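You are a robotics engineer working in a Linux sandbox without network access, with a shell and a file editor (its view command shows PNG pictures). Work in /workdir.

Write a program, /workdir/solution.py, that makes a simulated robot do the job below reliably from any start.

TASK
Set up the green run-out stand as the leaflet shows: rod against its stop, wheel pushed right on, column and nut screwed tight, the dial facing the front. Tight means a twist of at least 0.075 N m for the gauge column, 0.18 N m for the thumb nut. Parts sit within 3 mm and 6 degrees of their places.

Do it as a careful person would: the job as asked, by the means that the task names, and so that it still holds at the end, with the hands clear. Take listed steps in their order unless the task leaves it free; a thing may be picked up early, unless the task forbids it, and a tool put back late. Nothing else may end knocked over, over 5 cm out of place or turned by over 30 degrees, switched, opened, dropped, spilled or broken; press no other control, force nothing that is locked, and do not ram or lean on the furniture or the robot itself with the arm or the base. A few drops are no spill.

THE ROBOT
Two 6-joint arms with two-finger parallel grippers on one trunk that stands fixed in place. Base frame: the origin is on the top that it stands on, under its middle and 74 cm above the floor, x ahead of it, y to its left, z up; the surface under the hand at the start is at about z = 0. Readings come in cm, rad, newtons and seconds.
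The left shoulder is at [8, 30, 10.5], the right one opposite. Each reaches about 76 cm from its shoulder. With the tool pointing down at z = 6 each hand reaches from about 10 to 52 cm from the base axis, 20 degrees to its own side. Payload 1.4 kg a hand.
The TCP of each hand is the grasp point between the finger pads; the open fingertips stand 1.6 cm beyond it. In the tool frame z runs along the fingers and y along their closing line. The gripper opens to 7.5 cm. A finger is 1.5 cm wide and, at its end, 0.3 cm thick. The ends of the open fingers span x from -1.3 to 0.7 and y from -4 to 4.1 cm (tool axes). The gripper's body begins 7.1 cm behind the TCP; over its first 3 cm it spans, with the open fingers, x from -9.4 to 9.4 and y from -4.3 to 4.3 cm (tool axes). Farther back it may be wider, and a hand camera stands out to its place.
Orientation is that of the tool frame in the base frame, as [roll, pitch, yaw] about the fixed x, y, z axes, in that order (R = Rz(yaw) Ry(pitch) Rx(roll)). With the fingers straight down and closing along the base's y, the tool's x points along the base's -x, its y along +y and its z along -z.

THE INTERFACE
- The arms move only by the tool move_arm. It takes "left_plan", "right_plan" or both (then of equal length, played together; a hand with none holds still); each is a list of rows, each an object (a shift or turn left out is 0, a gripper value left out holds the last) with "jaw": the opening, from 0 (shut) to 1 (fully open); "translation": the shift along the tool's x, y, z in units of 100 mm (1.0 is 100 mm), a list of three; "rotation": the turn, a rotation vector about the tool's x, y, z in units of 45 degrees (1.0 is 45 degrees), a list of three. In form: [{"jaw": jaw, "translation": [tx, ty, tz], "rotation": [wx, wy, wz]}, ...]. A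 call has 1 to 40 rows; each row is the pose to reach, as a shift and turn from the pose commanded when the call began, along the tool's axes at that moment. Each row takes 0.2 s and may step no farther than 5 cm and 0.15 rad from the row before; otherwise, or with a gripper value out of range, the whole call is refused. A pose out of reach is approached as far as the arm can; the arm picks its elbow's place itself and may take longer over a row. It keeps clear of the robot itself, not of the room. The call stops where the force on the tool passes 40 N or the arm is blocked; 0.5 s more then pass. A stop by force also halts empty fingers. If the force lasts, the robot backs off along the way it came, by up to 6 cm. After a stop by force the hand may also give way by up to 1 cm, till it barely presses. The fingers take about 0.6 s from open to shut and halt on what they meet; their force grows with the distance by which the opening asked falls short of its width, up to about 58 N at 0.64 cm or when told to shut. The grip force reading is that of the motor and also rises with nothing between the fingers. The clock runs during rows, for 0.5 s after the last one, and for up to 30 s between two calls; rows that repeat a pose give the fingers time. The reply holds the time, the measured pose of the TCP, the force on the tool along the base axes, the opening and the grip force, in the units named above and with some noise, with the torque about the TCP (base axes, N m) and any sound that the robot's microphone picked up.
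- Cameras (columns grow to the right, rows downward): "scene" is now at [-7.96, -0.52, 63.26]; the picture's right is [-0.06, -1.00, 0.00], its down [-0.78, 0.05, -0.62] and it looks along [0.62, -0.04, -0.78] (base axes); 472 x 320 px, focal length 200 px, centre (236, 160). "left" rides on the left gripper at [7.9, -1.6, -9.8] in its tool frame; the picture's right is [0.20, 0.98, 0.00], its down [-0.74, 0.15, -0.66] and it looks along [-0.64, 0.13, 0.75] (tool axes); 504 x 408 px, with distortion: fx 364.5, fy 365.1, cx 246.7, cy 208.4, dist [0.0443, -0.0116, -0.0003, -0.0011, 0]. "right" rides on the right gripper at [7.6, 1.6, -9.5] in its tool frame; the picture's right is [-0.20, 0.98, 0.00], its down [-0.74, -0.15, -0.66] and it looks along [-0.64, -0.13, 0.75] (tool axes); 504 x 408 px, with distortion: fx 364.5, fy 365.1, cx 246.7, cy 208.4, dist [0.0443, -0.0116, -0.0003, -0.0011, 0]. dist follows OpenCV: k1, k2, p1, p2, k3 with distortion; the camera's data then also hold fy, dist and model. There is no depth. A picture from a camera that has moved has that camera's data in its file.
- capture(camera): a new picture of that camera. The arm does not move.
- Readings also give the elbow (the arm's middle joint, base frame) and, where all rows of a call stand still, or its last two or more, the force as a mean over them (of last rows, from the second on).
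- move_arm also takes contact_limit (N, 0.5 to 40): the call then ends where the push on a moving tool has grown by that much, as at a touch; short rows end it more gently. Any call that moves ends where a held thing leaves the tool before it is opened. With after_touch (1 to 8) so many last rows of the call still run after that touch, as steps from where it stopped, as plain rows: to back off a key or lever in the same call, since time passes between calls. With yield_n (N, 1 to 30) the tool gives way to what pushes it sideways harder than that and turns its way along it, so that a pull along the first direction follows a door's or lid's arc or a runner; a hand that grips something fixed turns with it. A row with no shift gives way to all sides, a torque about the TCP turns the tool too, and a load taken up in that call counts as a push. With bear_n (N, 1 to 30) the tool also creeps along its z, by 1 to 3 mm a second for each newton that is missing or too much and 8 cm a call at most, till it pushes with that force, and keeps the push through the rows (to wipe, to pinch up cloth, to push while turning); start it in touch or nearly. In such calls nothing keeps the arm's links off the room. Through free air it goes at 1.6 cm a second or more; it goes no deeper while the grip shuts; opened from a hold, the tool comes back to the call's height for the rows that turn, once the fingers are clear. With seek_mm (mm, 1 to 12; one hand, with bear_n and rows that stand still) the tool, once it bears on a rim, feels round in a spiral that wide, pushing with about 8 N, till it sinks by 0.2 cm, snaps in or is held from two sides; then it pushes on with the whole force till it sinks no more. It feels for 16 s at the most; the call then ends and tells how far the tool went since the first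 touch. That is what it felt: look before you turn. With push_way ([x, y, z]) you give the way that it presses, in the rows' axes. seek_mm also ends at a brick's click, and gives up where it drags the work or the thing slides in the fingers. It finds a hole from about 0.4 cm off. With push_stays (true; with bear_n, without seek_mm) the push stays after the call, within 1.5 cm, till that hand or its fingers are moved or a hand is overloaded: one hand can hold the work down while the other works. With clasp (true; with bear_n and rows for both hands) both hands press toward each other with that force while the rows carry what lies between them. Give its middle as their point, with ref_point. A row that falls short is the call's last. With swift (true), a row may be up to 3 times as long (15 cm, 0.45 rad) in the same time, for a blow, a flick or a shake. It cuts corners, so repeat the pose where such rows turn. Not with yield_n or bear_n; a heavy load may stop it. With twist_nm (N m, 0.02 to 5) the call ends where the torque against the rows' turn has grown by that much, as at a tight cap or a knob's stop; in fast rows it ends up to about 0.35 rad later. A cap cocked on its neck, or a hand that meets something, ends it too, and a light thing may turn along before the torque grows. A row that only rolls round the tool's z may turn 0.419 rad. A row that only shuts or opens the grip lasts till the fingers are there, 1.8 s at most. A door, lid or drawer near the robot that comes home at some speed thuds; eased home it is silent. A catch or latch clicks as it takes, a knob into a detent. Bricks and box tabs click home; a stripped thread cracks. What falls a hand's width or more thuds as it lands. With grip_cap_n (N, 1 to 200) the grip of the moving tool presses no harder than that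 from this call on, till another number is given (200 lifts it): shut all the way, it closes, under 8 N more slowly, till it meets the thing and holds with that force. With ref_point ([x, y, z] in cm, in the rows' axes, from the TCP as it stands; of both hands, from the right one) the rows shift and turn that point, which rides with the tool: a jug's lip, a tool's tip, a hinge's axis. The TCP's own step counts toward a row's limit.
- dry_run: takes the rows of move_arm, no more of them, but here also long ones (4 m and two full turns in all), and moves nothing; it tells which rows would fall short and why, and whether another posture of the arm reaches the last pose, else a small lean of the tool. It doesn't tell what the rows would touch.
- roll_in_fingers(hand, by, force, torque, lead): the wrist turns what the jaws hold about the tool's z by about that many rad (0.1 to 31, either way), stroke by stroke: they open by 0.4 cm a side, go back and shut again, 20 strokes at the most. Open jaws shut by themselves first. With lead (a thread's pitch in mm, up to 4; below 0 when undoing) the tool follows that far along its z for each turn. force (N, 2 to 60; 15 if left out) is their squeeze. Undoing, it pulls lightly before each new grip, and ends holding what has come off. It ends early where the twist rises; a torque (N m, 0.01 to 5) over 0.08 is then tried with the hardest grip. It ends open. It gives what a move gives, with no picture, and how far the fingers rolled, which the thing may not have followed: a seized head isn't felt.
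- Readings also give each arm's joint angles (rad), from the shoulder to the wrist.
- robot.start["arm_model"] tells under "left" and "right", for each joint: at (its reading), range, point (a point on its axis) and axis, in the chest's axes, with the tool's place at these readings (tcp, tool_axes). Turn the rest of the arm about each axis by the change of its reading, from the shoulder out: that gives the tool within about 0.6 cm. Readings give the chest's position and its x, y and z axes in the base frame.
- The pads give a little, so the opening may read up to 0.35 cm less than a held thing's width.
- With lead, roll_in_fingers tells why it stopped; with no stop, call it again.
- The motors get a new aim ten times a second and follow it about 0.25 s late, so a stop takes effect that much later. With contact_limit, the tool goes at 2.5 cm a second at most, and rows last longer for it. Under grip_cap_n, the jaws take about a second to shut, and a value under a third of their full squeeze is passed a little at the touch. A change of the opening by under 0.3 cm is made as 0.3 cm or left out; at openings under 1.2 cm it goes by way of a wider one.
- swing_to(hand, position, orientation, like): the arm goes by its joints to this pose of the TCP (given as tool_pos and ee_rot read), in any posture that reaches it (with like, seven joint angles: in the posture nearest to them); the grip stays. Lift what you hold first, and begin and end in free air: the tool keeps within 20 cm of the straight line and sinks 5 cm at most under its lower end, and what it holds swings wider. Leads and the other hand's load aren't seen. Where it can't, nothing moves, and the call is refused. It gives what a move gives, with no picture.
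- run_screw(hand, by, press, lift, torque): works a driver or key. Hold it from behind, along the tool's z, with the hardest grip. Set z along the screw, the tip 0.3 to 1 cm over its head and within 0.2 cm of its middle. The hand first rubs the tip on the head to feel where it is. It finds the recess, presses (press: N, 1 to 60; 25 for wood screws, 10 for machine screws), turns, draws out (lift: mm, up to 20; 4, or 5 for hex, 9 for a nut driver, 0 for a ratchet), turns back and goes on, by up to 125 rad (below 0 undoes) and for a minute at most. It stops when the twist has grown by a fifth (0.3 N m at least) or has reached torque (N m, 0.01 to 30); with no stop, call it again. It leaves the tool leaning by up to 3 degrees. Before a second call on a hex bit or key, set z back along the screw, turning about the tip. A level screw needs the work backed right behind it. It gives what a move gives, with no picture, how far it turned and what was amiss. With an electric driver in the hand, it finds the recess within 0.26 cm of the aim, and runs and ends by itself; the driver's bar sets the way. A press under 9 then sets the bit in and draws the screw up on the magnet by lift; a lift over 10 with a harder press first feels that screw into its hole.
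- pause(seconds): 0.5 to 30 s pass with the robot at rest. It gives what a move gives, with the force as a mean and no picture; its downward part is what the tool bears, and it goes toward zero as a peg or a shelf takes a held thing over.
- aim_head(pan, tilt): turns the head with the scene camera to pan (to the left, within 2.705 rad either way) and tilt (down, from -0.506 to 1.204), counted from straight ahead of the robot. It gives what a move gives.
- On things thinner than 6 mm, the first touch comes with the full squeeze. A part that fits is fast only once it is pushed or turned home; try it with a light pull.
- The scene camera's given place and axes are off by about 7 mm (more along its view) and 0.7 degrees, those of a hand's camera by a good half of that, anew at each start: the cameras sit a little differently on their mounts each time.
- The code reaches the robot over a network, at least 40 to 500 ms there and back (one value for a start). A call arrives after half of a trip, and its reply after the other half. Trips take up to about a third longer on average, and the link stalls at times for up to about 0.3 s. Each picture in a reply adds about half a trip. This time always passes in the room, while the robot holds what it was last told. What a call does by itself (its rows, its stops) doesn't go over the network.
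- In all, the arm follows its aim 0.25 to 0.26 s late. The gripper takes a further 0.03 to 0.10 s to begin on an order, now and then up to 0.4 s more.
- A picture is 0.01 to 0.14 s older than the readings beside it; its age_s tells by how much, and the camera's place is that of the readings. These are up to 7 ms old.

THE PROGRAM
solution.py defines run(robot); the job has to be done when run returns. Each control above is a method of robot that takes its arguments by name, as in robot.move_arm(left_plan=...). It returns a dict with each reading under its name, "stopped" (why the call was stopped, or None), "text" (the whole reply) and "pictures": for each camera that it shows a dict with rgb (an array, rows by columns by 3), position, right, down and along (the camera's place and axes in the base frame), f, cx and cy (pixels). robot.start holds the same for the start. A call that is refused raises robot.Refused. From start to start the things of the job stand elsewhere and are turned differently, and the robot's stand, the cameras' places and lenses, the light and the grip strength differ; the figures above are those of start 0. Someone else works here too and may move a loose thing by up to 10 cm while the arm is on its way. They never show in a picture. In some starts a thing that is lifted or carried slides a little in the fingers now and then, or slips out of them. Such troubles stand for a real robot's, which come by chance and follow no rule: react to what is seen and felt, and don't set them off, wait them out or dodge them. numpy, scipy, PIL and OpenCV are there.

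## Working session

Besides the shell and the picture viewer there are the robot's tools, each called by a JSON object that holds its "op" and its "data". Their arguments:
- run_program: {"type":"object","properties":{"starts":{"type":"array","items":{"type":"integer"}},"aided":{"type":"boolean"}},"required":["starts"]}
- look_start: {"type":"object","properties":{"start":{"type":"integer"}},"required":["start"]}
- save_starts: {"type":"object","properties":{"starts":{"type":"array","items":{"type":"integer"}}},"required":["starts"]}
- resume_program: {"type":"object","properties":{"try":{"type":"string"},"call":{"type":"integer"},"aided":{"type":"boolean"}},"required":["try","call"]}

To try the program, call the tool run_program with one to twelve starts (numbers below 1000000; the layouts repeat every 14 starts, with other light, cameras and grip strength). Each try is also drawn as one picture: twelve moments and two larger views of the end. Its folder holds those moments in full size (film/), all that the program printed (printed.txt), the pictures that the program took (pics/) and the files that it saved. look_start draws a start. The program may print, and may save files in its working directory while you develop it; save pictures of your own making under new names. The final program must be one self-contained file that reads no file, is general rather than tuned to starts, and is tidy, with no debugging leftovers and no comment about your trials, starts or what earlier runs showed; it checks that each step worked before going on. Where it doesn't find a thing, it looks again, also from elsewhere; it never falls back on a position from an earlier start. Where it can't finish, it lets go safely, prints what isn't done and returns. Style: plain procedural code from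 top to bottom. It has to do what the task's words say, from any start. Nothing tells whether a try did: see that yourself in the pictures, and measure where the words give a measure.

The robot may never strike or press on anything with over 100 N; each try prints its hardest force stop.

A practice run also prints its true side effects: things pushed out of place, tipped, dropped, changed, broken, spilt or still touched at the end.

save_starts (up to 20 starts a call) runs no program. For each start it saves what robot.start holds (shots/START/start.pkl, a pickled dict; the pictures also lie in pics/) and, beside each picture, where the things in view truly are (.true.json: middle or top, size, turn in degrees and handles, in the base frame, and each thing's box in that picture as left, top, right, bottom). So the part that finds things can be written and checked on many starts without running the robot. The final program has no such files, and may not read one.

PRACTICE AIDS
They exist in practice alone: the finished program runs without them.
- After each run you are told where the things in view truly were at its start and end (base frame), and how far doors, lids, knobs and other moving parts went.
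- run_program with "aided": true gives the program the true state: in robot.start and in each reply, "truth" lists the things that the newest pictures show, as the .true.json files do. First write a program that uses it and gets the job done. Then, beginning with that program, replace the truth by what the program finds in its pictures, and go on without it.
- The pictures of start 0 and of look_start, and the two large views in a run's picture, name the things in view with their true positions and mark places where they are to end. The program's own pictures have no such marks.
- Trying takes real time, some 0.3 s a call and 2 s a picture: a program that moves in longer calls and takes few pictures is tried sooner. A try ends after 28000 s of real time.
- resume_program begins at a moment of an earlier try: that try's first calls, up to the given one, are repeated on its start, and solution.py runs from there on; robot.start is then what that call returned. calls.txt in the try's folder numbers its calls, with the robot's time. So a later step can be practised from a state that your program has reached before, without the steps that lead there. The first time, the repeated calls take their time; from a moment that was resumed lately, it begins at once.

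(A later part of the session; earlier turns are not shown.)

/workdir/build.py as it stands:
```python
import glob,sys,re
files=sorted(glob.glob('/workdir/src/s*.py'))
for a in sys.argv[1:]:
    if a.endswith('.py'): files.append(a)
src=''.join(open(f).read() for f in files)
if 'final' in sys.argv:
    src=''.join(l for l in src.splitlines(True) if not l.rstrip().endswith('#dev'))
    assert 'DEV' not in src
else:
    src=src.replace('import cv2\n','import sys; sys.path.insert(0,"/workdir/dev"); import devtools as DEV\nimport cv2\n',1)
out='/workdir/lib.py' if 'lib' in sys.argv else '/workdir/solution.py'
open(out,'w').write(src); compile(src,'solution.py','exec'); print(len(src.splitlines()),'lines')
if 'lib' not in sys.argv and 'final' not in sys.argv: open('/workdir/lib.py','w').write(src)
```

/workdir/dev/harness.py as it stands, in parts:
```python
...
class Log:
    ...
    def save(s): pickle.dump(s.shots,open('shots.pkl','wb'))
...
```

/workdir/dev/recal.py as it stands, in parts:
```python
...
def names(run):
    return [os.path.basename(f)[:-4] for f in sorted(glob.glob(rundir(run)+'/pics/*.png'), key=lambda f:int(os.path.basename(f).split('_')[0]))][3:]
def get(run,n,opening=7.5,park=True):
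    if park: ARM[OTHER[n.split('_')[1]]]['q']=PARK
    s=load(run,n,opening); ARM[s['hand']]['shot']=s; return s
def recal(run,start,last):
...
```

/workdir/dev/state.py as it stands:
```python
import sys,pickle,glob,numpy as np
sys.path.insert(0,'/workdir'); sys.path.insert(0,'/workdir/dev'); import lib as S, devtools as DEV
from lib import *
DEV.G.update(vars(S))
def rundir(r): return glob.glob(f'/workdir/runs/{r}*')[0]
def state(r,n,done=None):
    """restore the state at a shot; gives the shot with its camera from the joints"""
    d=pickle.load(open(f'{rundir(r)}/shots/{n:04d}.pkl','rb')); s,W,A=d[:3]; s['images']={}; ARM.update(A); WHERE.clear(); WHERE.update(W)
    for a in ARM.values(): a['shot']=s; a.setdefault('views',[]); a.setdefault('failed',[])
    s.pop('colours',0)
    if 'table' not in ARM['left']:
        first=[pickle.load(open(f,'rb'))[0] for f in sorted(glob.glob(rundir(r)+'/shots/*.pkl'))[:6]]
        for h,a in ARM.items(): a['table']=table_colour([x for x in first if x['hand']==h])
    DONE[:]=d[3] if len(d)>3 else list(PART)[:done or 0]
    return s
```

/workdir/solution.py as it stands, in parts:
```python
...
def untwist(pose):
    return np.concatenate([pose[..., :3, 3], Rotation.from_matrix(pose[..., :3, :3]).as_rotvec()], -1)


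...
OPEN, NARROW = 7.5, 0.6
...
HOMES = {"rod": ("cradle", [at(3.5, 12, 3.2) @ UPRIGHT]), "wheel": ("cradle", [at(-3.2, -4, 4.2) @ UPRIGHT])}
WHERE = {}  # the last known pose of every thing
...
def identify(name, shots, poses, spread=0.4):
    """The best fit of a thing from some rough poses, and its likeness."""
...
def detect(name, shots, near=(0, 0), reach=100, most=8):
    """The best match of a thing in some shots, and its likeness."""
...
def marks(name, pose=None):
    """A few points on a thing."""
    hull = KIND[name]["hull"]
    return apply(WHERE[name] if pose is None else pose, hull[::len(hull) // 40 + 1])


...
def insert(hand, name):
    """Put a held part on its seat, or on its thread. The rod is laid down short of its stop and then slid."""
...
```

```bash
cd /workdir; grep -n "^def " src/s8a_plan.py src/s8b_handle.py src/s6_calibrate.py src/s5_motion.py; sed -n '/^def look(/,/^def [a-z_]*(/p' src/s8*.py | head -120; cat tmp/r115.py; cat dev/harness.py; cat dev/devtools.py
```

```text
src/s8a_plan.py:15:def part(name, pinches, alike, seat, depth, on="stand", screwed=0.0):
src/s8a_plan.py:39:def either_end(height):
src/s8a_plan.py:70:def goal_of(name):
src/s8a_plan.py:78:def options(hand, name, poses, lift, costs, grips=None, without=(), most=500):
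src/s8a_plan.py:118:def spins(hand, name, tools, widths, without):
src/s8a_plan.py:129:def seat_options(hand, name, costs, grips=None, without=()):
src/s8a_plan.py:146:def swivel_costs(hand, costs, tools):
src/s8a_plan.py:154:def to_front():
src/s8a_plan.py:164:def roomiest(name, poses, count, without=()):
src/s8a_plan.py:170:def free_places(name, count):
src/s8a_plan.py:181:def nearer_places(name, count):
src/s8a_plan.py:192:def place_options(hand, name, place, costs, grips=None, without=(), tilted=True, most=500):
src/s8a_plan.py:206:def rested(name, pose, play=0.0):
src/s8a_plan.py:218:def likest(name, pose, other):
src/s8a_plan.py:225:def spun(name, pose, other):
src/s8a_plan.py:230:def misfit(name, pose, other):
src/s8a_plan.py:237:def engaged(name, astray=0.45, above=-0.4):
src/s8a_plan.py:250:def pick_options(hand, name, without=(), askew=False):
src/s8a_plan.py:268:def cheapest(hand, costs, tools, place=None, extra=0):
src/s8a_plan.py:273:def remoteness(name, place):
src/s8a_plan.py:280:def plan(name, aside=False, without=()):
src/s8b_handle.py:8:def marks(name, pose=None):
src/s8b_handle.py:14:def insight(shot, name):
src/s8b_handle.py:26:def face(hand, name, shots, near, steep=0.5, lowest=11.5):
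src/s8b_handle.py:42:def anchor(shot, without=()):
src/s8b_handle.py:58:def close_shots(name, near):
src/s8b_handle.py:69:def recognise(name, shots):
src/s8b_handle.py:89:def follow(name, shots):
src/s8b_handle.py:100:def look(name):
src/s8b_handle.py:130:def slides(name, views, pose, grip):
src/s8b_handle.py:148:def measure(hand):
src/s8b_handle.py:169:def go_to(hand, poses, jaw=None):
src/s8b_handle.py:181:def shut(hand, name):
src/s8b_handle.py:191:def pick(name, step):
src/s8b_handle.py:217:def release(hand):
src/s8b_handle.py:229:def held(hand):
src/s8b_handle.py:233:def hover(hand, name):
src/s8b_handle.py:251:def height_of(hand, goal, way):
src/s8b_handle.py:255:def lower(hand, goal, way, depth):
src/s8b_handle.py:277:def press(hand, goal, way):
src/s8b_handle.py:299:def slide(hand, seat):
src/s8b_handle.py:313:def insert(hand, name):
src/s8b_handle.py:338:def draw_back(hand):
src/s8b_handle.py:347:def turning(hand, pose, angles):
src/s8b_handle.py:353:def stroke(hand, pose):
src/s8b_handle.py:365:def swivel(hand):
src/s8b_handle.py:376:def is_tight(twists, least):
src/s8b_handle.py:383:def screw(hand, name):
src/s8b_handle.py:420:def put_down(hand, name, place):
src/s8b_handle.py:436:def let_go(hand):
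src/s6_calibrate.py:10:def begin(robot):
src/s6_calibrate.py:23:def set_errors(hand, errors):
src/s6_calibrate.py:31:def finger_outline(opening):
src/s6_calibrate.py:42:def find_mount(hand, shots):
src/s6_calibrate.py:56:def spot_stand(shots):
src/s6_calibrate.py:77:def sight_stand(shot, rough):
src/s6_calibrate.py:100:def calibrate(hand):
src/s6_calibrate.py:120:def renew(shots):
src/s6_calibrate.py:127:def find_stand():
src/s6_calibrate.py:164:def learn_arm(hand, shots):
src/s6_calibrate.py:190:def table_points():
src/s6_calibrate.py:194:def covers(shot, points, bodies):
src/s6_calibrate.py:200:def sweep(hand, shots, points, most):
src/s5_motion.py:7:def read_pose(reply, hand):
src/s5_motion.py:11:def read_camera(picture):
src/s5_motion.py:16:def take_in(reply):
src/s5_motion.py:25:def snap(hand):
src/s5_motion.py:37:def drive(hand, path, jaw=None, pressing=False):
src/s5_motion.py:67:def glide(hand, pose, step):
src/s5_motion.py:75:def settle(hand, pose, within, step=1.5):
src/s5_motion.py:87:def strain(hand, q, point, force):
src/s5_motion.py:93:def set_jaw(hand, opening):
src/s5_motion.py:97:def body_balls(hand, q, opening, load):
src/s5_motion.py:105:def spacing(points, sizes, centres, radii):
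src/s5_motion.py:111:def guard(hand, q, opening):
src/s5_motion.py:122:def clearance(hand, q, opening, bodies, load=np.zeros((0, 3)), shun="booked"):
src/s5_motion.py:142:def load_of(hand):
src/s5_motion.py:147:def joint_path(hand, stops, step):
src/s5_motion.py:158:def route(hand, goal):
src/s5_motion.py:197:def travel(hand, goal, jaw=None):
src/s5_motion.py:211:def park(hand):
src/s5_motion.py:220:def viewpoints(hand, targets, near, far, steep, lowest, opening=NARROW, askew=0.0, most=60):
src/s5_motion.py:242:def pretend(hand, q, shot, opening=None):
def look(name):
    """Find a part anew: where it was, else round there, else anywhere on the table."""
    enough = 0.72 * KIND[name]["sure"]
    for reach in (14, 25, 100, 100, 100):
        shots, score, pose, middle = [], 0, None, (0, 0)
        if name in WHERE:
            shots, middle = close_shots(name, 19), marks(name).mean(0)[:2]
            for other in loose(name):
                follow(other, shots)
            score, pose = recognise(name, shots)
            DEV.say("look", name, score, untwist(pose), misfit(name, pose, WHERE[name]))  #dev
            if score > enough + 0.12:
                WHERE[name] = pose
                return
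            shots += close_shots(name, 33) if reach > 14 else []
        if reach > 25 or name not in WHERE:
            reach = 100
            for hand in SIDE:
                park(OTHER[hand])
                sweep(hand, shots, table_points(), 12)
        other, found = detect(name, shots, middle, reach)
        DEV.say("search", name, reach, other, found is not None and untwist(found))  #dev
        if score > max(enough, other - 0.05):
            WHERE[name] = pose
            return
        if other > max(0.8 * enough, score + 0.05):
            WHERE[name] = found
    raise Trouble(f"the {name} is nowhere to be seen")


def slides(name, views, pose, grip):
import sys; sys.path.insert(0,'/workdir/dev')
from recal import *
R='059_start115'; recal(R,115,117); seat(4)
WHERE['rod']=at(0,0.1)@WHERE['rod']
true=goal_of('wheel')[0]; WHERE['wheel']=true
ims=[]
for pair in (('430_right','432_right'),('434_right','436_right'),('439_right','441_right')):
    WHERE['wheel']=true
    sh=[anchor(get(R,n),('wheel',)) for n in pair]
    for off in ((0,0,0),(0,0.2,0),(0,0.4,0),(0,-0.3,0),(0.2,0,0.2)):
        WHERE['wheel']=at(*off)@true
        sc,p=recognise('wheel',sh); print(pair,off,engaged('wheel',1.0,3.0),round(sc,3),untwist(p)[:3],misfit('wheel',p,true))
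    ims+=[draw(s,[('wheel',true,(255,0,0)),('stand',WHERE['stand'],(255,255,0))]) for s in sh]
Image.fromarray(np.vstack([np.hstack(ims[:3]),np.hstack(ims[3:])])).save('/workdir/tmp/a.png')
import pickle, numpy as np, time
from kin import *
class Log:
    def __init__(s, robot):
        s.r=robot; s.last=robot.start; s.shots=[]; s.cmd={h:pose(robot.start,h) for h in SIDE}
    def swing(s,h,M,verbose=True):
        t0=s.last['time']
        try:
            r=s.r.swing_to(hand=h,position=[float(x) for x in M[:3,3]],orientation=[float(x) for x in Rot.from_matrix(M[:3,:3]).as_euler('xyz')],like=[float(x) for x in q7(ik(h,M))])
        except s.r.Refused as e:
            print('refused',e); return None
        s.last=r; s.cmd[h]=M
        if verbose: print('swing',h,np.round(M[:3,3],1),'dt',round(r['time']-t0,1),'dq',np.round(q6(r,h)-ik(h,M),3),'dp',np.round(pose(r,h)[:3,3]-M[:3,3],2),r['stopped'])
        return r
    def go(s,h,M,jaw=None,step=3,hold=1,verbose=True,**kw):
        D=inv(s.cmd[h])@M; t=D[:3,3]; w=Rot.from_matrix(D[:3,:3]).as_rotvec()
        n=int(max(np.linalg.norm(t)/step,np.linalg.norm(w)/0.12))+1
        rows=[dict(translation=[float(x) for x in t*k/n/10],rotation=[float(x) for x in w*k/n/(np.pi/4)]) for k in range(1,n+1)]
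        rows+=[dict(rows[-1]) for _ in range(hold)]
        if jaw is not None:
            for x in rows: x['jaw']=jaw
        t0=s.last['time']
        r=s.r.move_arm(**{h+'_plan':rows},**kw); s.last=r; s.cmd[h]=M
        if verbose: print('go',h,np.round(M[:3,3],2),'dt',round(r['time']-t0,1),'dq',np.round(q6(r,h)-ik(h,M),3),'dp',np.round(pose(r,h)[:3,3]-M[:3,3],2),r['stopped'],r[h+'_ft_force'],r[h+'_torque'],r[h+'_grip_width'])
        return r
    def snap(s,cam,tag=''):
        r=s.r.capture(camera=cam)
        s.shots.append(dict(cam=cam,tag=tag,pic=r['pictures'][cam],read={k:v for k,v in s.last.items() if k not in('pictures','arm_model')},truth=r.get('truth'),cmd=dict(s.cmd)))
        return r['pictures'][cam]
    def save(s): pickle.dump(s.shots,open('shots.pkl','wb'))
def mount(h): 
    s=SIDE[h]; return T(np.array([[0.203*s,-0.738,-0.643],[0.979,0.153*s,0.133*s],[0,-0.657,0.754]]),(7.8,-1.6*s,-9.8))
def view(h,P,R,d,px=(0,-0.18)):
    m=mount(h); ray=np.array([px[0],px[1],1.]); ray/=np.linalg.norm(ray)
    return T(R,np.array(P)-R@(m[:3,3]+m[:3,:3]@ray*d))
import sys, os, pickle, time, numpy as np, cv2
np.set_printoptions(precision=3,suppress=True,linewidth=200)
G={}; S=dict(calls=0,t=0,pics=0,truth={},log=None)
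SHORT={'dowelled vee block':'vee','end stop':'stop','test rod':'rod','turning wheel':'wheel','height sleeve':'sleeve','gauge arm':'arm','dial gauge':'dial','gauge column':'column','thumb nut':'nut','cradle board':'cradle','gauge board':'board','leaflet':'leaflet'}
def base(ARM):
    l,r=(ARM[h]['foot'][:3,3] for h in ('left','right')); y=l-r; y[2]=0; y/=np.linalg.norm(y); x=np.cross(y,[0,0,1]); B=np.eye(4); B[:3,0]=x; B[:3,1]=y; B[:2,3]=((l+r)/2-6*x)[:2]; return B
def true_box(t,B):
    a=np.radians(t['yaw']); M=np.eye(4); M[:2,:2]=[[np.cos(a),-np.sin(a)],[np.sin(a),np.cos(a)]]; M[:3,3]=t['centre']; return B@M
def say(*a):
    print(f"[{S['calls']} {S['t']:.0f}s cpu{time.process_time():.0f}]",*[round(float(x),3) if isinstance(x,(float,np.floating)) else x for x in a],file=S['log'] or sys.stdout,flush=True)
class Proxy:
    def __init__(s,r): s._r=r; s.start=r.start; s.Refused=r.Refused; note(r.start)
    def __getattr__(s,k):
        f=getattr(s._r,k)
        def call(**kw):
            r=f(**kw); S['calls']+=1; note(r); return r
        return call
def note(r):
    S['t']=r.get('time',S['t']); S['reply']={k:v for k,v in r.items() if k!='pictures'}
    vees=[]
    for t in r.get('truth') or []:
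        k=SHORT.get(t['name'],t['name'])
        if k=='vee': vees.append(t)
        else: S['truth'][k]=t
    d=lambda t,k: np.linalg.norm(np.subtract(t['centre'],S['truth'][k]['centre'])) if k in S['truth'] else 8
    if len(vees)==2: S['truth']['vee'],S['truth']['vee2']=vees
    elif vees: S['truth'][min(('vee','vee2'),key=lambda k:d(vees[0],k))]=vees[0]
    if r.get('truth'): S['now']=r['truth']
def start(robot,g):
    G.update(g); S['log']=open('log.txt','w'); return Proxy(robot)
def shot(s):
    S['pics']+=1; s['n']=S['calls']; s['truth']=S.get('now')
    os.makedirs('shots',exist_ok=True)
    pickle.dump(({k:v for k,v in s.items() if k!='images'},dict(G['WHERE']),slim(),list(G.get('DONE',[]))),open(f"shots/{S['calls']:04d}.pkl",'wb'))
def slim(): return {h:{k:v for k,v in a.items() if k not in('views','shot')} for h,a in G['ARM'].items()}
def moved(h,path,r):
    A=G['ARM'][h]; t=G['tool'](h); m=G['untwist'](G['inv'](t)@G['tool_at'](h,path[-1])); extra=[l for l in r['text'].split('\n') if not l.startswith(('time','left_','right_','chest','head','left joints','right joints'))]
    say(' mv',h[0],len(path),t[:3,3].round(2),'lag',(t[:3,:3]@m[:3]).round(2),(t[:3,:3]@m[3:]),'F',A['force'],'T',A['torque'],'w',A['opening'],r[h+'_gripper_force'],r['stopped'] or '',*extra)
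def keep(tag,**kw):
    for s in kw.get('shots',[]): s['images']={}
    for a in G['ARM'].values():
        if 'shot' in a: a['shot']['images']={}
    pickle.dump(dict(kw,DONE=G.get('DONE'),TIGHT=G.get('TIGHT'),ARM=G['ARM'],WHERE=G['WHERE'],calls=S['calls'],truth=S['truth']),open(tag+'.pkl','wb')); say('kept',tag)

def load(path):
    D=pickle.load(open('/workdir/runs/'+path+'.pkl','rb')); G['ARM'].update(D['ARM']); [a.setdefault(k,[]) for k in ('booked','failed') for a in G['ARM'].values()]; [G['set_errors'](h,a['errors']) for h,a in G['ARM'].items()]; G['WHERE'].clear(); G['WHERE'].update(D['WHERE']); S['calls']=D['calls']; G['DONE'][:]=D.get('DONE') or []; G['TIGHT'][:]=D.get('TIGHT') or []; [a.setdefault('close',bool(a['holds'])) for a in G['ARM'].values()]; [G['ARM'][s['hand']].setdefault('shot',s) for s in D.get('shots',[])]; S['truth']=dict(D['truth'],**S['truth']); tables(path); return D
def tables(path):
    import glob
    first=[pickle.load(open(f,'rb'))[0] for f in sorted(glob.glob('/workdir/runs/'+path.split('/')[0]+'/shots/*.pkl'))[:6]]
    for h,a in G['ARM'].items():
        if 'table' not in a: a['table']=G['table_colour']([x for x in first if x['hand']==h])
```

```bash
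cd /workdir; cat > tmp/pk.py <<'E'
import sys
from PIL import Image, ImageDraw
run=sys.argv[1]; names=sys.argv[2:]
cols=4; W,H=504,408
im=Image.new('RGB',(cols*W,((len(names)+cols-1)//cols)*H))
for i,n in enumerate(names):
    p=Image.open(f'runs/{run}/pics/{n}.png').convert('RGB'); ImageDraw.Draw(p).text((4,4),n,fill=(255,255,0))
    im.paste(p,((i%cols)*W,(i//cols)*H))
im.save('tmp/a.png')
E
python tmp/pk.py 062_start131 212_left 229_left 232_left 234_left 236_left 238_left 240_left 242_left; sed -n 180,206p runs/062_start131/calls.txt
```

```text
180 457.0 s move_arm
181 458.2 s move_arm
182 459.4 s move_arm
183 460.6 s move_arm
184 461.8 s move_arm
185 463.1 s move_arm
186 464.3 s move_arm
187 465.5 s move_arm
188 466.7 s move_arm
189 468.3 s move_arm
190 470.0 s move_arm
191 472.3 s move_arm
192 477.6 s move_arm
193 481.4 s move_arm
194 481.6 s capture
195 485.9 s move_arm
196 486.0 s capture
197 489.1 s move_arm
198 489.2 s capture
199 492.8 s move_arm
200 492.9 s capture
201 499.1 s move_arm
202 499.2 s capture
203 501.8 s move_arm
204 501.9 s capture
205 508.2 s move_arm
206 508.3 s capture
```

View /workdir/tmp/a.png

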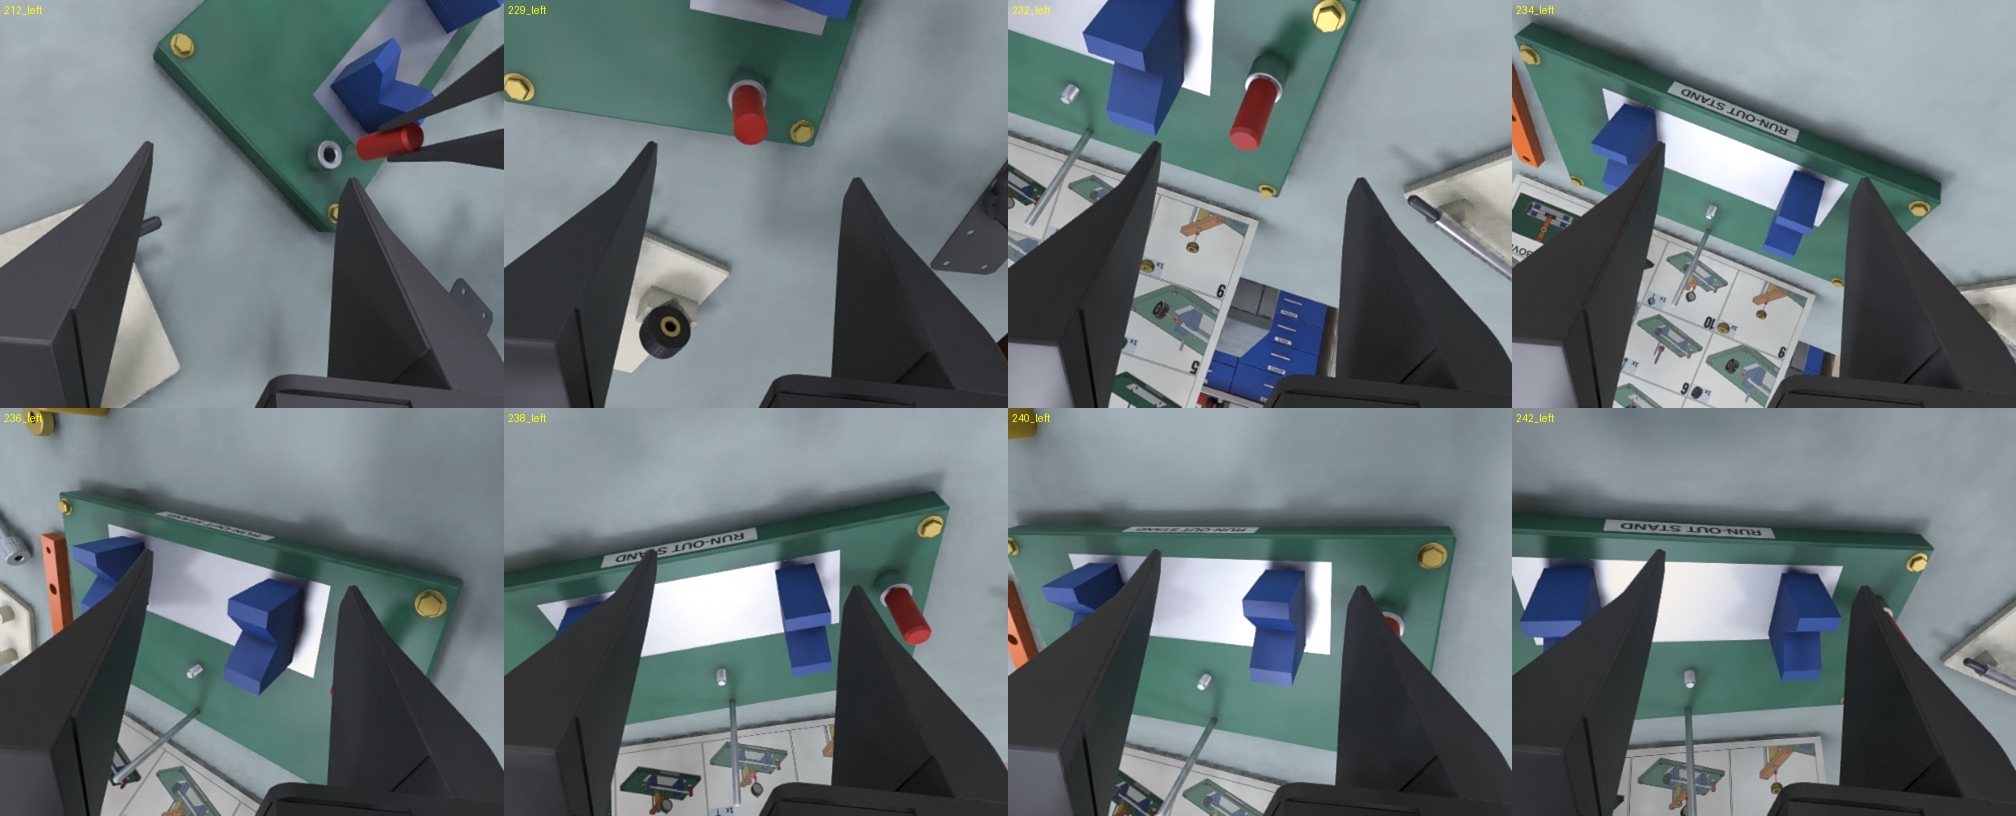

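```bash
cd /workdir; cat dev/recal.py; sed -n 1,128p src/s8b_handle.py; sed -n 186,220p src/s6_calibrate.py; sed -n 200,305p src/s8a_plan.py
```

```text
"""rebuild the calibration of an unaided run from its pictures"""
from replay import *
PARK=np.array([0, -0.35, 1.45, 1.3, np.pi / 2, 0])
def names(run):
    return [os.path.basename(f)[:-4] for f in sorted(glob.glob(rundir(run)+'/pics/*.png'), key=lambda f:int(os.path.basename(f).split('_')[0]))][3:]
def get(run,n,opening=7.5,park=True):
    if park: ARM[OTHER[n.split('_')[1]]]['q']=PARK
    s=load(run,n,opening); ARM[s['hand']]['shot']=s; return s
def recal(run,start,last):
    f=f'/workdir/tmp/cal_{run}.pkl'
    if os.path.exists(f):
        A,W=pickle.load(open(f,'rb')); ARM.update(A); WHERE.clear(); WHERE.update(W); return
    class R: pass
    r=R(); r.start=pickle.load(open(f'/workdir/shots/{start}/start.pkl','rb')); begin(r); WHERE['unknown']=SAME
    N=[n for n in names(run) if int(n.split('_')[0])<=last]; shots=[]
    for hand,ns in (('left',N[:3]),('right',N[3:6])):
        own=[get(run,n,o) for n,o in zip(ns,(OPEN,4.5,NARROW))]
        ARM[hand]['table']=table_colour(own); find_mount(hand,own); shots+=own
    renew(shots); score,pose=spot_stand(shots)
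    for hand,arm in ARM.items():
        arm['first foot']=inv(pose)@arm['first foot']; set_errors(hand,arm['errors'])
    WHERE['stand']=SAME; renew(shots)
    for n in N[6:]:
        s=get(run,n,NARROW); shots.append(s); arm=ARM[s['hand']]
        if (len(arm['views'])>2 and sight_stand(s,False)) or (len(arm['views'])<11 and sight_stand(s,True)):
            calibrate(s['hand']); renew(shots)
    for name in FIXTURES:
        sc,p=detect(name,shots); print(name,sc)
        if sc>0.55*KIND[name]['sure']: WHERE[name]=p
    WHERE.pop('unknown')
    for a in ARM.values(): a['shot']['images']={}
    pickle.dump((ARM,dict(WHERE)),open(f,'wb'))
def seat(n):
    for name in list(PART)[:n]:
        WHERE[name]=goal_of(name)[0]; DONE.append(name)
if __name__=='__main__':
    recal(sys.argv[1],int(sys.argv[2]),int(sys.argv[3]))


# ---------------------------------------------------------------- looking at parts

CAMERA_SPREAD = np.array([0.3, 0.3, 0.3, 0.006, 0.006, 0.006])  # how far a camera may be from where the joints put it


def marks(name, pose=None):
    """A few points on a thing."""
    hull = KIND[name]["hull"]
    return apply(WHERE[name] if pose is None else pose, hull[::len(hull) // 40 + 1])


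def insight(shot, name):
    """The share of a part that a shot shows, and the information that it gives on its pose against the stand."""
    bodies, seen, centre = screens(shot, (name,)), inv(shot["camera"]), at(*marks(name).mean(0))
    noise = np.eye(6) / 100
    for each, known in ((name, 0.001), ("stand", 4)):
        points, pixels, normals = outline(shot, KIND[each]["form"], seen @ WHERE[each], bodies)
        moved = project(shot, apply(seen @ centre @ twist(1e-4 * np.eye(6)) @ inv(centre) @ WHERE[each], points))
        rows = ((moved - pixels) * normals).sum(2) / 1e-4 * CAMERA_SPREAD[:, None]
        noise = noise + np.linalg.inv(rows @ rows.T / 9 + known * np.eye(6))
    return in_sight(shot, marks(name), bodies).mean(), np.linalg.inv(noise)


def face(hand, name, shots, near, steep=0.5, lowest=11.5):
    """Take a camera to where it adds most to what some shots tell of a part; whether it got there."""
    set_errors(hand, ARM[hand]["errors"])
    known, offers = np.eye(6) / 4 + sum(insight(shot, name)[1] for shot in shots), []
    near += 5 * (name == "rod")
    for far, askew in ((9, 0), (22, 0.2), (36, 0.4)):
        for q in viewpoints(hand, marks(name).mean(0), near, near + far, steep, lowest, OPEN, askew):
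            share, information = insight(pretend(hand, q, ARM[hand]["shot"], OPEN), name)
            if share > 0.25:
                worth = np.linalg.slogdet(known + information)[1] / 2 + 3 * share
                offers.append((worth - 0.12 * length(q - ARM[hand]["q"]), q))
        if len(offers) > 40:
            break
    return any(travel(hand, q, jaw=OPEN) for _, q in sorted(offers, key=lambda offer: -offer[0])[:5])


def anchor(shot, without=()):
    """Fix a shot's camera on the stand and the parts in place, as far as they show, and trim the arm to it."""
    seen = inv(shot["camera"])
    terms = [(shot, KIND[name]["form"], lambda x, pose=seen @ WHERE[name]: inv(twist(x)) @ pose, screens(shot, (name,)))
             for name in ["stand"] + DONE if name not in without]
    steps = np.r_[np.zeros((1, 6)), RANDOM.normal(0, 1, (700, 6)) * CAMERA_SPREAD]
    scores, counts = zip(*[agreement(shot, form, place(steps), bodies, 2) for _, form, place, bodies in terms])
    start = steps[(np.dot(counts, scores) - 0.3 * length(steps / CAMERA_SPREAD) ** 2).argmax()]
    x, _, good, counts = fit(terms, CAMERA_SPREAD / 2, (5, 4, 3, 2), start)
    DEV.say("anchor", shot["hand"], x, good, counts)  #dev
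    if good.sum() > max(40, 0.55 * counts.sum()):
        shot["camera"] = shot["camera"] @ twist(x)
        ARM[shot["hand"]]["foot"] = shot["camera"] @ seen @ ARM[shot["hand"]]["foot"]
    return shot


def close_shots(name, near):
    """Two shots of the place where a thing was last seen, by the nearer hand if it can."""
    shots = []
    for hand in sorted(SIDE, key=lambda hand: length(ARM[hand]["base"][:3, 3] - marks(name).mean(0))):
        if len(shots) < 2:
            park(OTHER[hand])
        while len(shots) < 2 and face(hand, name, shots, near):
            shots.append(anchor(snap(hand), (name,)))
    return shots


def recognise(name, shots):
    """The best fit of a part about where it was left, and how well its edges match. On its seat it may have slid."""
    views = best_views(name, shots, marks(name), 5)
    if not views:
        return 0, WHERE[name]
    if engaged(name, 1.0, 3.0):
        goal, way = goal_of(name)
        way, play = (-Y, 4) if name == "rod" else (way, PART[name]["depth"] + 2)
        slid = at(*np.outer(np.arange(0, play, 0.1), way).T) @ spun(name, goal, WHERE[name])
        likeliest = slid[match(name, views, slid, 1.5).argmax()]
        poses = [refine(name, views, pose, 0.15) for pose in (WHERE[name], likeliest)]
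        pose = max(poses, key=lambda pose: match(name, views, pose[None], 0)[0])
        if name == "dial":
            turned = refine(name, views, pose @ turn(Z, np.pi), 0.15)
            pose = max(pose, turned, key=lambda pose: likeness(name, views, pose))
    else:
        pose = identify(name, shots, [rested(name, WHERE[name], 0.2)])[1]
    return match(name, views, pose[None], 0)[0], pose


def follow(name, shots):
    """Notice in some shots, if they show it, that a loose part has been moved a little way."""
    points = marks(name)
    if any(covers(shot, points, screens(shot, (name,))).mean() > 0.7 for shot in shots):
        if recognise(name, shots)[0] < 0.4 * KIND[name]["sure"]:
            score, pose = detect(name, shots, points.mean(0)[:2], 12, 3)
            DEV.say("follow", name, score, pose is not None and untwist(pose))  #dev
            if score > 0.8 * KIND[name]["sure"]:
                WHERE[name] = pose


def look(name):
    """Find a part anew: where it was, else round there, else anywhere on the table."""
    enough = 0.72 * KIND[name]["sure"]
    for reach in (14, 25, 100, 100, 100):
        shots, score, pose, middle = [], 0, None, (0, 0)
        if name in WHERE:
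            shots, middle = close_shots(name, 19), marks(name).mean(0)[:2]
            for other in loose(name):
                follow(other, shots)
            score, pose = recognise(name, shots)
            DEV.say("look", name, score, untwist(pose), misfit(name, pose, WHERE[name]))  #dev
            if score > enough + 0.12:
                WHERE[name] = pose
                return
            shots += close_shots(name, 33) if reach > 14 else []
        if reach > 25 or name not in WHERE:
            reach = 100
            for hand in SIDE:
                park(OTHER[hand])
                sweep(hand, shots, table_points(), 12)
        other, found = detect(name, shots, middle, reach)
        DEV.say("search", name, reach, other, found is not None and untwist(found))  #dev
        if score > max(enough, other - 0.05):
            WHERE[name] = pose
            return
        if other > max(0.8 * enough, score + 0.05):
            WHERE[name] = found
    raise Trouble(f"the {name} is nowhere to be seen")

    calibrate(hand)
    renew(shots)


def table_points():
    return grid(np.arange(-31, 33, 3.0), np.arange(-48, 49, 3.0), [1.0])


def covers(shot, points, bodies):
    """Whether a shot shows points of the table from near enough and steeply enough."""
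    ways = shot["camera"][:3, 3] - points
    return (length(ways) < 55) & (unit(ways)[:, 2] > 0.45) & in_sight(shot, points, bodies)


def sweep(hand, shots, points, most):
    """Take shots till an arm can add little to the points of the table that two of them show."""
    for _ in range(most):
        wanting = 2 - np.minimum(sum(covers(shot, points, screens(shot, ("unknown",))) * 1 for shot in shots), 2)
        mine = length(points - ARM[hand]["foot"][:3, 3]) < length(points - ARM[OTHER[hand]]["foot"][:3, 3]) + 10
        wanting = wanting * mine
        if wanting.sum() < 10:
            return
        choices = viewpoints(hand, points[wanting > 0], 28, 48, 0.6, 15.5)
        views = [pretend(hand, q, ARM[hand]["shot"]) for q in choices]
        gains = np.array([wanting @ covers(view, points, screens(view, ("unknown",))) for view in views])
        if gains.max(initial=0) < 10:
            return
        if travel(hand, choices[gains.argmax()]):
            shots.append(snap(hand))
            DEV.say("sweep", hand, gains.max(), wanting.sum())  #dev
            if sight_stand(shots[-1], False):
                calibrate(hand)
                renew(shots)


            poses.append(at(*edge) @ turn(np.cross(Z, way), angle) @ at(*-edge) @ place)
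    poses = (np.array(poses)[:, None] @ PART[name]["alike"]).reshape(-1, 4, 4)
    extra = 3 * (np.arange(len(poses)) >= len(PART[name]["alike"]))
    return options(hand, name, poses, 2 * Z, costs[:, None] + extra, grips, without, most)


def rested(name, pose, play=0.0):
    """A pose set level in the rest that it is near; if it is about on the table, within play of that."""
    middle = KIND[name]["middle"]
    for rest in KIND[name]["rests"]:
        offset = pose @ inv(rest)
        level = turn(Z, np.arctan2(offset[1, 0], offset[0, 0])) @ rest
        shift = apply(pose, middle) - apply(level, middle)
        if offset[2, 2] > np.cos(0.07):
            return at(*shift[:2], np.clip(shift[2], -play, play) if shift[2] < 0.45 else shift[2]) @ level
    return pose


def likest(name, pose, other):
    """Of the poses that make no difference to a part, the one nearest to another."""
    poses = pose @ PART[name]["alike"]
    pose = poses[length(untwist(inv(poses) @ other)[:, 3:]).argmin()]
    return pose @ turn(Z, untwist(inv(pose) @ other)[5] * (len(poses) >= len(SPINS)))


def spun(name, pose, other):
    """The same, but the dial may be turned in its hole too."""
    return pose @ turn(Z, untwist(inv(pose) @ other)[5]) if name == "dial" else likest(name, pose, other)


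def misfit(name, pose, other):
    """By how many cm and rad two poses of a part differ."""
    pose = likest(name, pose, other)
    middle = KIND[name]["hull"].mean(0)
    return length(apply(pose, middle) - apply(other, middle)), length(untwist(inv(pose) @ other)[3:])


def engaged(name, astray=0.45, above=-0.4):
    """Whether a part is on its pin or thread, in its hole or in its vees, however far; or just so near to that."""
    support = PART[name]["on"]
    if name not in WHERE or support not in ["stand"] + DONE and not engaged(support):
        return False
    goal, way = goal_of(name)
    pose = spun(name, WHERE[name], goal)
    offset = (pose - goal)[:3, 3] * (1, 0.1 if name == "rod" else 1, 1)
    height = offset @ way
    return (length(offset - height * way) < astray and -0.15 - astray < height < PART[name]["depth"] + above
            and length(untwist(inv(goal) @ pose)[3:]) < 0.27 * astray)


def pick_options(hand, name, without=(), askew=False):
    """The options for taking a part; if askew, also those in which the closing fingers have to turn it square."""
    grips, widths, costs = (PART[name][key] for key in ("grips", "widths", "costs"))
    poses = rested(name, WHERE[name]) @ PART[name]["alike"]
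    totals, tools = options(hand, name, poses, LIFT * (not engaged(name)), costs, without=without, most=1200)
    fingers = finger_balls(np.minimum(widths + SPARE, OPEN))
    for lean, spin in grid([0, -0.2, 0.2], [0, -0.35, 0.35])[1:9 * askew]:
        skewed = at(0, 0, 0.8) @ turn(X, lean) @ turn(Z, spin) @ at(0, 0, -0.8) @ grips
        free = gaps(KIND[name]["form"], apply(inv(skewed), fingers), FINGER_BALLS[:, 3]).min(1) > 0.12
        more, others = options(hand, name, poses, LIFT, np.where(free, costs + 2 + 2 * np.hypot(lean, spin), np.inf),
                               (skewed, widths), without)
        squared = marks(name, others @ grips)
        room = np.minimum(gaps(furniture((name, *without)), squared, 0), squared[..., 2]).min(1)
        better = (more < totals) & (room > -0.4)
        totals[better], tools[better] = more[better], others[better]
    return totals, tools


def cheapest(hand, costs, tools, place=None, extra=0):
    best = costs.argmin()
    return {"cost": costs[best] + extra, "hand": hand, "grip": best, "tool": tools[best], "place": place}


def remoteness(name, place):
    """A guess at what it costs to seat a part from a place where it needs more than one grip for that."""
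    tilt = np.arccos(np.clip((place @ PART[name]["alike"])[:, 2, :3] @ goal_of(name)[0][2, :3], -1, 1)).min()
    middle = (ARM["left"]["base"] + ARM["right"]["base"]) @ at(18, 0) / 2
    return 12 + 5 * tilt + length((place - middle)[:2, 3]) / 10


def plan(name, aside=False, without=()):
    """The cheapest way to move a part on: its cost, the hand, the grip, the tool's pose and a place on the table.

    Without a place the part goes straight to its seat; else it is put down there to be gripped anew.
    """
    costs, alike = PART[name]["costs"], PART[name]["alike"]
    picks = {hand: pick_options(hand, name, without) for hand in SIDE}
    if min(totals.min() for totals, _ in picks.values()) > 4.5 and not engaged(name):
        picks = {hand: pick_options(hand, name, without, True) for hand in SIDE}
    if name == "dial" and engaged(name):
        plans = [cheapest(hand, swivel_costs(hand, *picks[hand]), picks[hand][1]) for hand in SIDE]
        return min(plans, key=lambda each: each["cost"])
    plans = [cheapest(hand, seat_options(hand, name, totals, without=without)[0], tools, extra=np.inf if aside else 0)
             for hand, (totals, tools) in picks.items()]
    for tilted, enough in ((False, 5.5), (True, 16)):
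        if min(each["cost"] for each in plans) < enough or engaged(name):
            break
        seats = {hand: seat_options(hand, name, costs, without=without)[0] for hand in SIDE}
        for place in free_places(name, 24) + nearer_places(name, 8):
            after = min(options(hand, name, place @ alike, LIFT, seats[hand], None, without, 40)[0].min()
                        for hand in SIDE)
            after = min(after, remoteness(name, place)) + (7 if name == "dial" and abs(place[2, 0]) < 0.5 else 1)
            for hand, (totals, tools) in picks.items():
                placed = place_options(hand, name, place, totals, None, without, tilted, 40)[0]
                plans.append(cheapest(hand, placed, tools, place, after))
    return min(plans, key=lambda each: each["cost"])
```

```bash
cd /workdir; cat dev/replay.py; python build.py lib; cmp solution.py tmp/final_v3.py && echo same
cat > tmp/r131.py <<'E'
import sys; sys.path.insert(0,'/workdir/dev')
from recal import *
R='062_start131'; recal(R,131,116)
print({k:untwist(v) for k,v in WHERE.items()})
N=[n for n in names(R) if int(n.split('_')[0])<=116]
shots=[get(R,n,o) for n,o in zip(N,[OPEN,4.5,NARROW]*2+[NARROW]*100)]
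for k in range(2):
    W=dict(WHERE)
    for name in ('wheel','rod'):
        if 'cradle' in WHERE:
            sc,p=identify(name,shots,WHERE['cradle']@HOMES[name][1]); print('home',name,sc,marks(name,p).mean(0))
        sc,p=detect(name,shots); print(name,sc,marks(name,p).mean(0),untwist(p)); WHERE[name]=p
    WHERE.clear(); WHERE.update(W)
E
```

```text
"""shots of an unaided run, with the calibration of a logged run of the same start"""
from state import *
import json, os
from PIL import Image
def use(logged, n):
    global BASE
    BASE = state(logged, n); return BASE
def load(run, name, opening=7.5, other=None):
    hand = name.split('_')[1]
    j = json.load(open(f'{rundir(run)}/pics/{name}.json'))
    read = read_camera(j) @ inv(ARM[hand]['given mount'])
    ARM[hand]['q'] = solve(hand, inv(foot(hand)) @ read); ARM[hand]['opening'] = opening
    set_errors(hand, ARM[hand]['errors'])
    s = dict(rgb=np.array(Image.open(f'{rundir(run)}/pics/{name}.png').convert('RGB')), f=j['f'], cx=j['cx'], cy=j['cy'], fy=j['fy'], dist=np.array(j['dist']), hand=hand, images={},
             arms={k: (a['q'], a['opening']) for k, a in ARM.items()}, camera=tool(hand) @ ARM[hand]['mount'])
    return s
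def draw(shot, things, scale=1):
    im = cv2.resize(shot['rgb'], None, fx=scale, fy=scale, interpolation=cv2.INTER_CUBIC).copy()
    for name, pose, col in things:
        _, px, _ = outline(shot, KIND[name]['form'], inv(shot['camera']) @ pose, screens(shot, (name,)))
        for p in px: cv2.circle(im, tuple(int(round((v + 0.5) * scale - 0.5)) for v in p), 0, col, 1)
    return im
2220 lines
same
```

{"op": "save_starts", "data": {"starts": [131,120]}}

```text
shots/131: start.pkl, pics/000_scene.true.json, pics/000_right.true.json, pics/000_left.true.json
shots/120: start.pkl, pics/000_scene.true.json, pics/000_right.true.json, pics/000_left.true.json
```

```bash
cd /workdir; time python tmp/r131.py 2>&1 | tail -80
```

```text
[0 0s cpu6] stand right True [441] [495] [ 0.084 -0.67   0.016 -0.001 -0.064  0.027]
[0 0s cpu6] calibrated right 2 [0.4 0.4]
[0 0s cpu6] stand right True [435] [523] [-0.184  0.008 -0.053 -0.005  0.002 -0.002]
[0 0s cpu6] calibrated right 3 [1.1 1.  1.5]
[0 0s cpu6] stand right False [394] [443] [-0.132  0.017 -0.117  0.004  0.008 -0.006]
[0 0s cpu6] calibrated right 4 [1.5 2.9 1.4 2.4]
[0 0s cpu6] stand right False [435] [492] [-0.297 -0.07   0.067 -0.003 -0.     0.   ]
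[0 0s cpu7] calibrated right 5 [1.8 3.4 1.8 2.3 1.9]
[0 0s cpu7] stand right False [366] [400] [-0.106  0.055  0.094  0.001  0.    -0.001]
[0 0s cpu7] calibrated right 6 [1.8 3.4 2.1 2.3 1.3 0.9]
[0 0s cpu7] stand right False [407] [466] [-0.057  0.043  0.052 -0.002  0.001  0.   ]
[0 0s cpu7] calibrated right 7 [1.9 3.3 2.  2.5 1.3 1.  1.1]
[0 0s cpu7] stand right False [451] [480] [-0.118 -0.043  0.048  0.001  0.    -0.003]
[0 0s cpu7] calibrated right 8 [2.1 3.5 1.9 2.3 1.3 0.9 1.3 2. ]
[0 0s cpu7] stand right False [444] [503] [-0.202  0.047  0.068 -0.003  0.006  0.002]
[0 0s cpu7] calibrated right 9 [1.8 3.5 2.1 2.4 1.3 0.8 1.  2.2 2.7]
[0 0s cpu7] stand right False [458] [521] [-0.027  0.065 -0.009 -0.    -0.001  0.001]
[0 0s cpu7] calibrated right 10 [2.  3.4 2.1 2.5 1.2 0.8 1.  2.3 2.7 1.2]
[0 0s cpu7] stand right False [366] [432] [-0.053  0.186 -0.011  0.001  0.001 -0.002]
[0 0s cpu7] calibrated right 11 [2.4 3.4 2.  2.5 1.3 0.8 1.  2.2 2.8 1.  2.2]
[0 0s cpu7] stand right False [0] [0] [ 0. -0.  0.  0.  0.  0.]
[0 0s cpu7] stand right False [228] [255] [ 0.143 -0.018  0.117 -0.003 -0.004 -0.001]
[0 0s cpu7] calibrated right 12 [2.3 3.4 1.9 2.6 1.2 0.8 0.9 2.3 2.9 0.9 2.3 1.4]
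[0 0s cpu7] stand right False [161] [187] [-0.054 -0.229 -0.019 -0.005  0.    -0.002]
[0 0s cpu7] calibrated right 13 [2.4 3.4 1.9 2.7 1.2 0.8 1.  2.2 2.9 1.  2.2 1.4 1.1]
[0 0s cpu7] stand right False [56] [65] [-0.103  0.28  -0.71   0.012 -0.004  0.001]
[0 0s cpu7] stand right False [174] [183] [-0.057 -0.037  0.127 -0.001  0.001  0.001]
[0 0s cpu7] calibrated right 14 [2.3 3.4 1.9 2.7 1.2 0.7 0.9 2.2 2.8 1.  2.4 1.4 1.1 1.4]
[0 0s cpu11]   candidate leaflet [ 22.2 -22.8   6. ] 0.583
[0 0s cpu12]    match 0.777 [20.237 -5.302  0.384  0.002  0.001 -0.041]
[0 0s cpu12]   candidate leaflet [ 22.2 -18.    6. ] 0.56
leaflet 0.7768434240655546
[0 0s cpu13]   candidate cradle [ 7.8 39.   3. ] 0.607
[0 0s cpu16]    match 0.466 [ 7.726 37.12  -0.02   0.    -0.001 -0.441]
[0 0s cpu16]   candidate cradle [ 14.4 -33.6   1. ] 0.606
cradle 0.46569553813036596
[0 0s cpu17]   candidate board [ 14.4 -33.6   1. ] 0.606
[0 0s cpu20]    match 0.664 [ 17.166 -34.511  -0.092  -0.002  -0.002  -0.24 ]
[0 0s cpu20]   candidate board [ 17.4 -34.2   1. ] 0.568
board 0.6637332328895704
{'stand': array([0., 0., 0., 0., 0., 0.]), 'leaflet': array([20.237, -5.302,  0.384,  0.002,  0.001, -0.041]), 'cradle': array([ 7.726, 37.12 , -0.02 ,  0.   , -0.001, -0.441]), 'board': array([ 17.166, -34.511,  -0.092,  -0.002,  -0.002,  -0.24 ])}
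home wheel 0.7915252128814129 [ 3.211 34.894  4.166]
[0 0s cpu24]   candidate wheel [ -6.  -43.2   1. ] 0.666
wheel 0.792212847326356 [ 3.211 34.893  4.161] [ 3.181 34.839  4.098  1.539 -0.36  -0.333]
home rod 0.4144818235508276 [10.792 35.443  3.267]
[0 0s cpu26]   candidate rod [ -6.6 -41.4   1. ] 0.589
[0 0s cpu32]    match 0.234 [-26.963 -37.829   0.589   1.285   1.088   1.081]
[0 0s cpu32]   candidate rod [ -4.2 -43.2   1. ] 0.557
[0 0s cpu33]    match 0.283 [ -3.08  -42.328   0.082  -1.301  -1.054   1.058]
[0 0s cpu33]   candidate rod [ -7.8 -43.8   1. ] 0.53
[0 0s cpu34]    match 0.029 [ -6.83  -46.691   0.669  -1.49   -0.591   0.585]
[0 0s cpu34]   candidate rod [ -5.4 -45.6   1. ] 0.489
[0 0s cpu35]    match 0.049 [  2.01  -24.511   0.348   1.565  -0.165  -0.163]
[0 0s cpu35]   candidate rod [  1.2 -28.8   1. ] 0.482
[0 0s cpu41]    match 0.255 [ -4.688 -49.493   0.766   0.298   2.069   2.067]
[0 0s cpu41]   candidate rod [ 6.  25.8  3. ] 0.362
[0 0s cpu46]    match 0.423 [15.874 46.58   3.149  1.541 -0.336 -0.338]
[0 0s cpu46]   candidate rod [41.4 22.2  3. ] 0.335
[0 0s cpu51]    match 0.067 [42.701 20.995 -0.002 -1.566 -0.003  0.002]
[0 0s cpu51]   candidate rod [  0.  -31.2   1. ] 0.307
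[0 0s cpu57]    match 0.199 [-12.049 -48.021   0.533   0.595   1.865   1.86 ]
rod 0.42280928313517996 [10.763 35.465  3.187] [15.874 46.58   3.149  1.541 -0.336 -0.338]
home wheel 0.7915990750840369 [ 3.211 34.893  4.164]
[0 0s cpu59]   candidate wheel [ -6.  -43.2   1. ] 0.666
wheel 0.793330127496455 [ 3.212 34.896  4.168] [ 3.181 34.843  4.104  1.549 -0.345 -0.344]
home rod 0.41535497591688086 [10.793 35.444  3.264]
[0 0s cpu60]   candidate rod [ -6.6 -41.4   1. ] 0.589
[0 0s cpu66]    match 0.223 [ -3.312 -41.814   0.641  -1.312  -1.02    1.028]
[0 0s cpu66]   candidate rod [ -4.2 -43.2   1. ] 0.557
[0 0s cpu67]    match 0.228 [-26.277 -35.311   0.417   1.329   0.996   0.998]
[0 0s cpu67]   candidate rod [ -7.8 -43.8   1. ] 0.53
[0 0s cpu68]    match 0.074 [-24.023 -29.745   0.656   1.478   0.624   0.621]
[0 0s cpu68]   candidate rod [ -5.4 -45.6   1. ] 0.489
[0 0s cpu69]    match 0.151 [ -3.426 -47.581   0.637  -1.318  -1.018   1.02 ]
[0 0s cpu69]   candidate rod [  1.2 -28.8   1. ] 0.482
[0 0s cpu75]    match 0.254 [ -4.865 -49.406   0.632   0.309   2.056   2.062]
[0 0s cpu75]   candidate rod [ 6.  25.8  3. ] 0.362
[0 0s cpu80]    match 0.544 [15.878 46.587  3.052  1.541 -0.341 -0.341]
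[0 0s cpu80]   candidate rod [41.4 22.2  3. ] 0.335
rod 0.5436466674797787 [10.712 35.498  3.077] [15.878 46.587  3.052  1.541 -0.341 -0.341]
real	1m10.759s
user	1m19.935s
sys	0m0.315s
```

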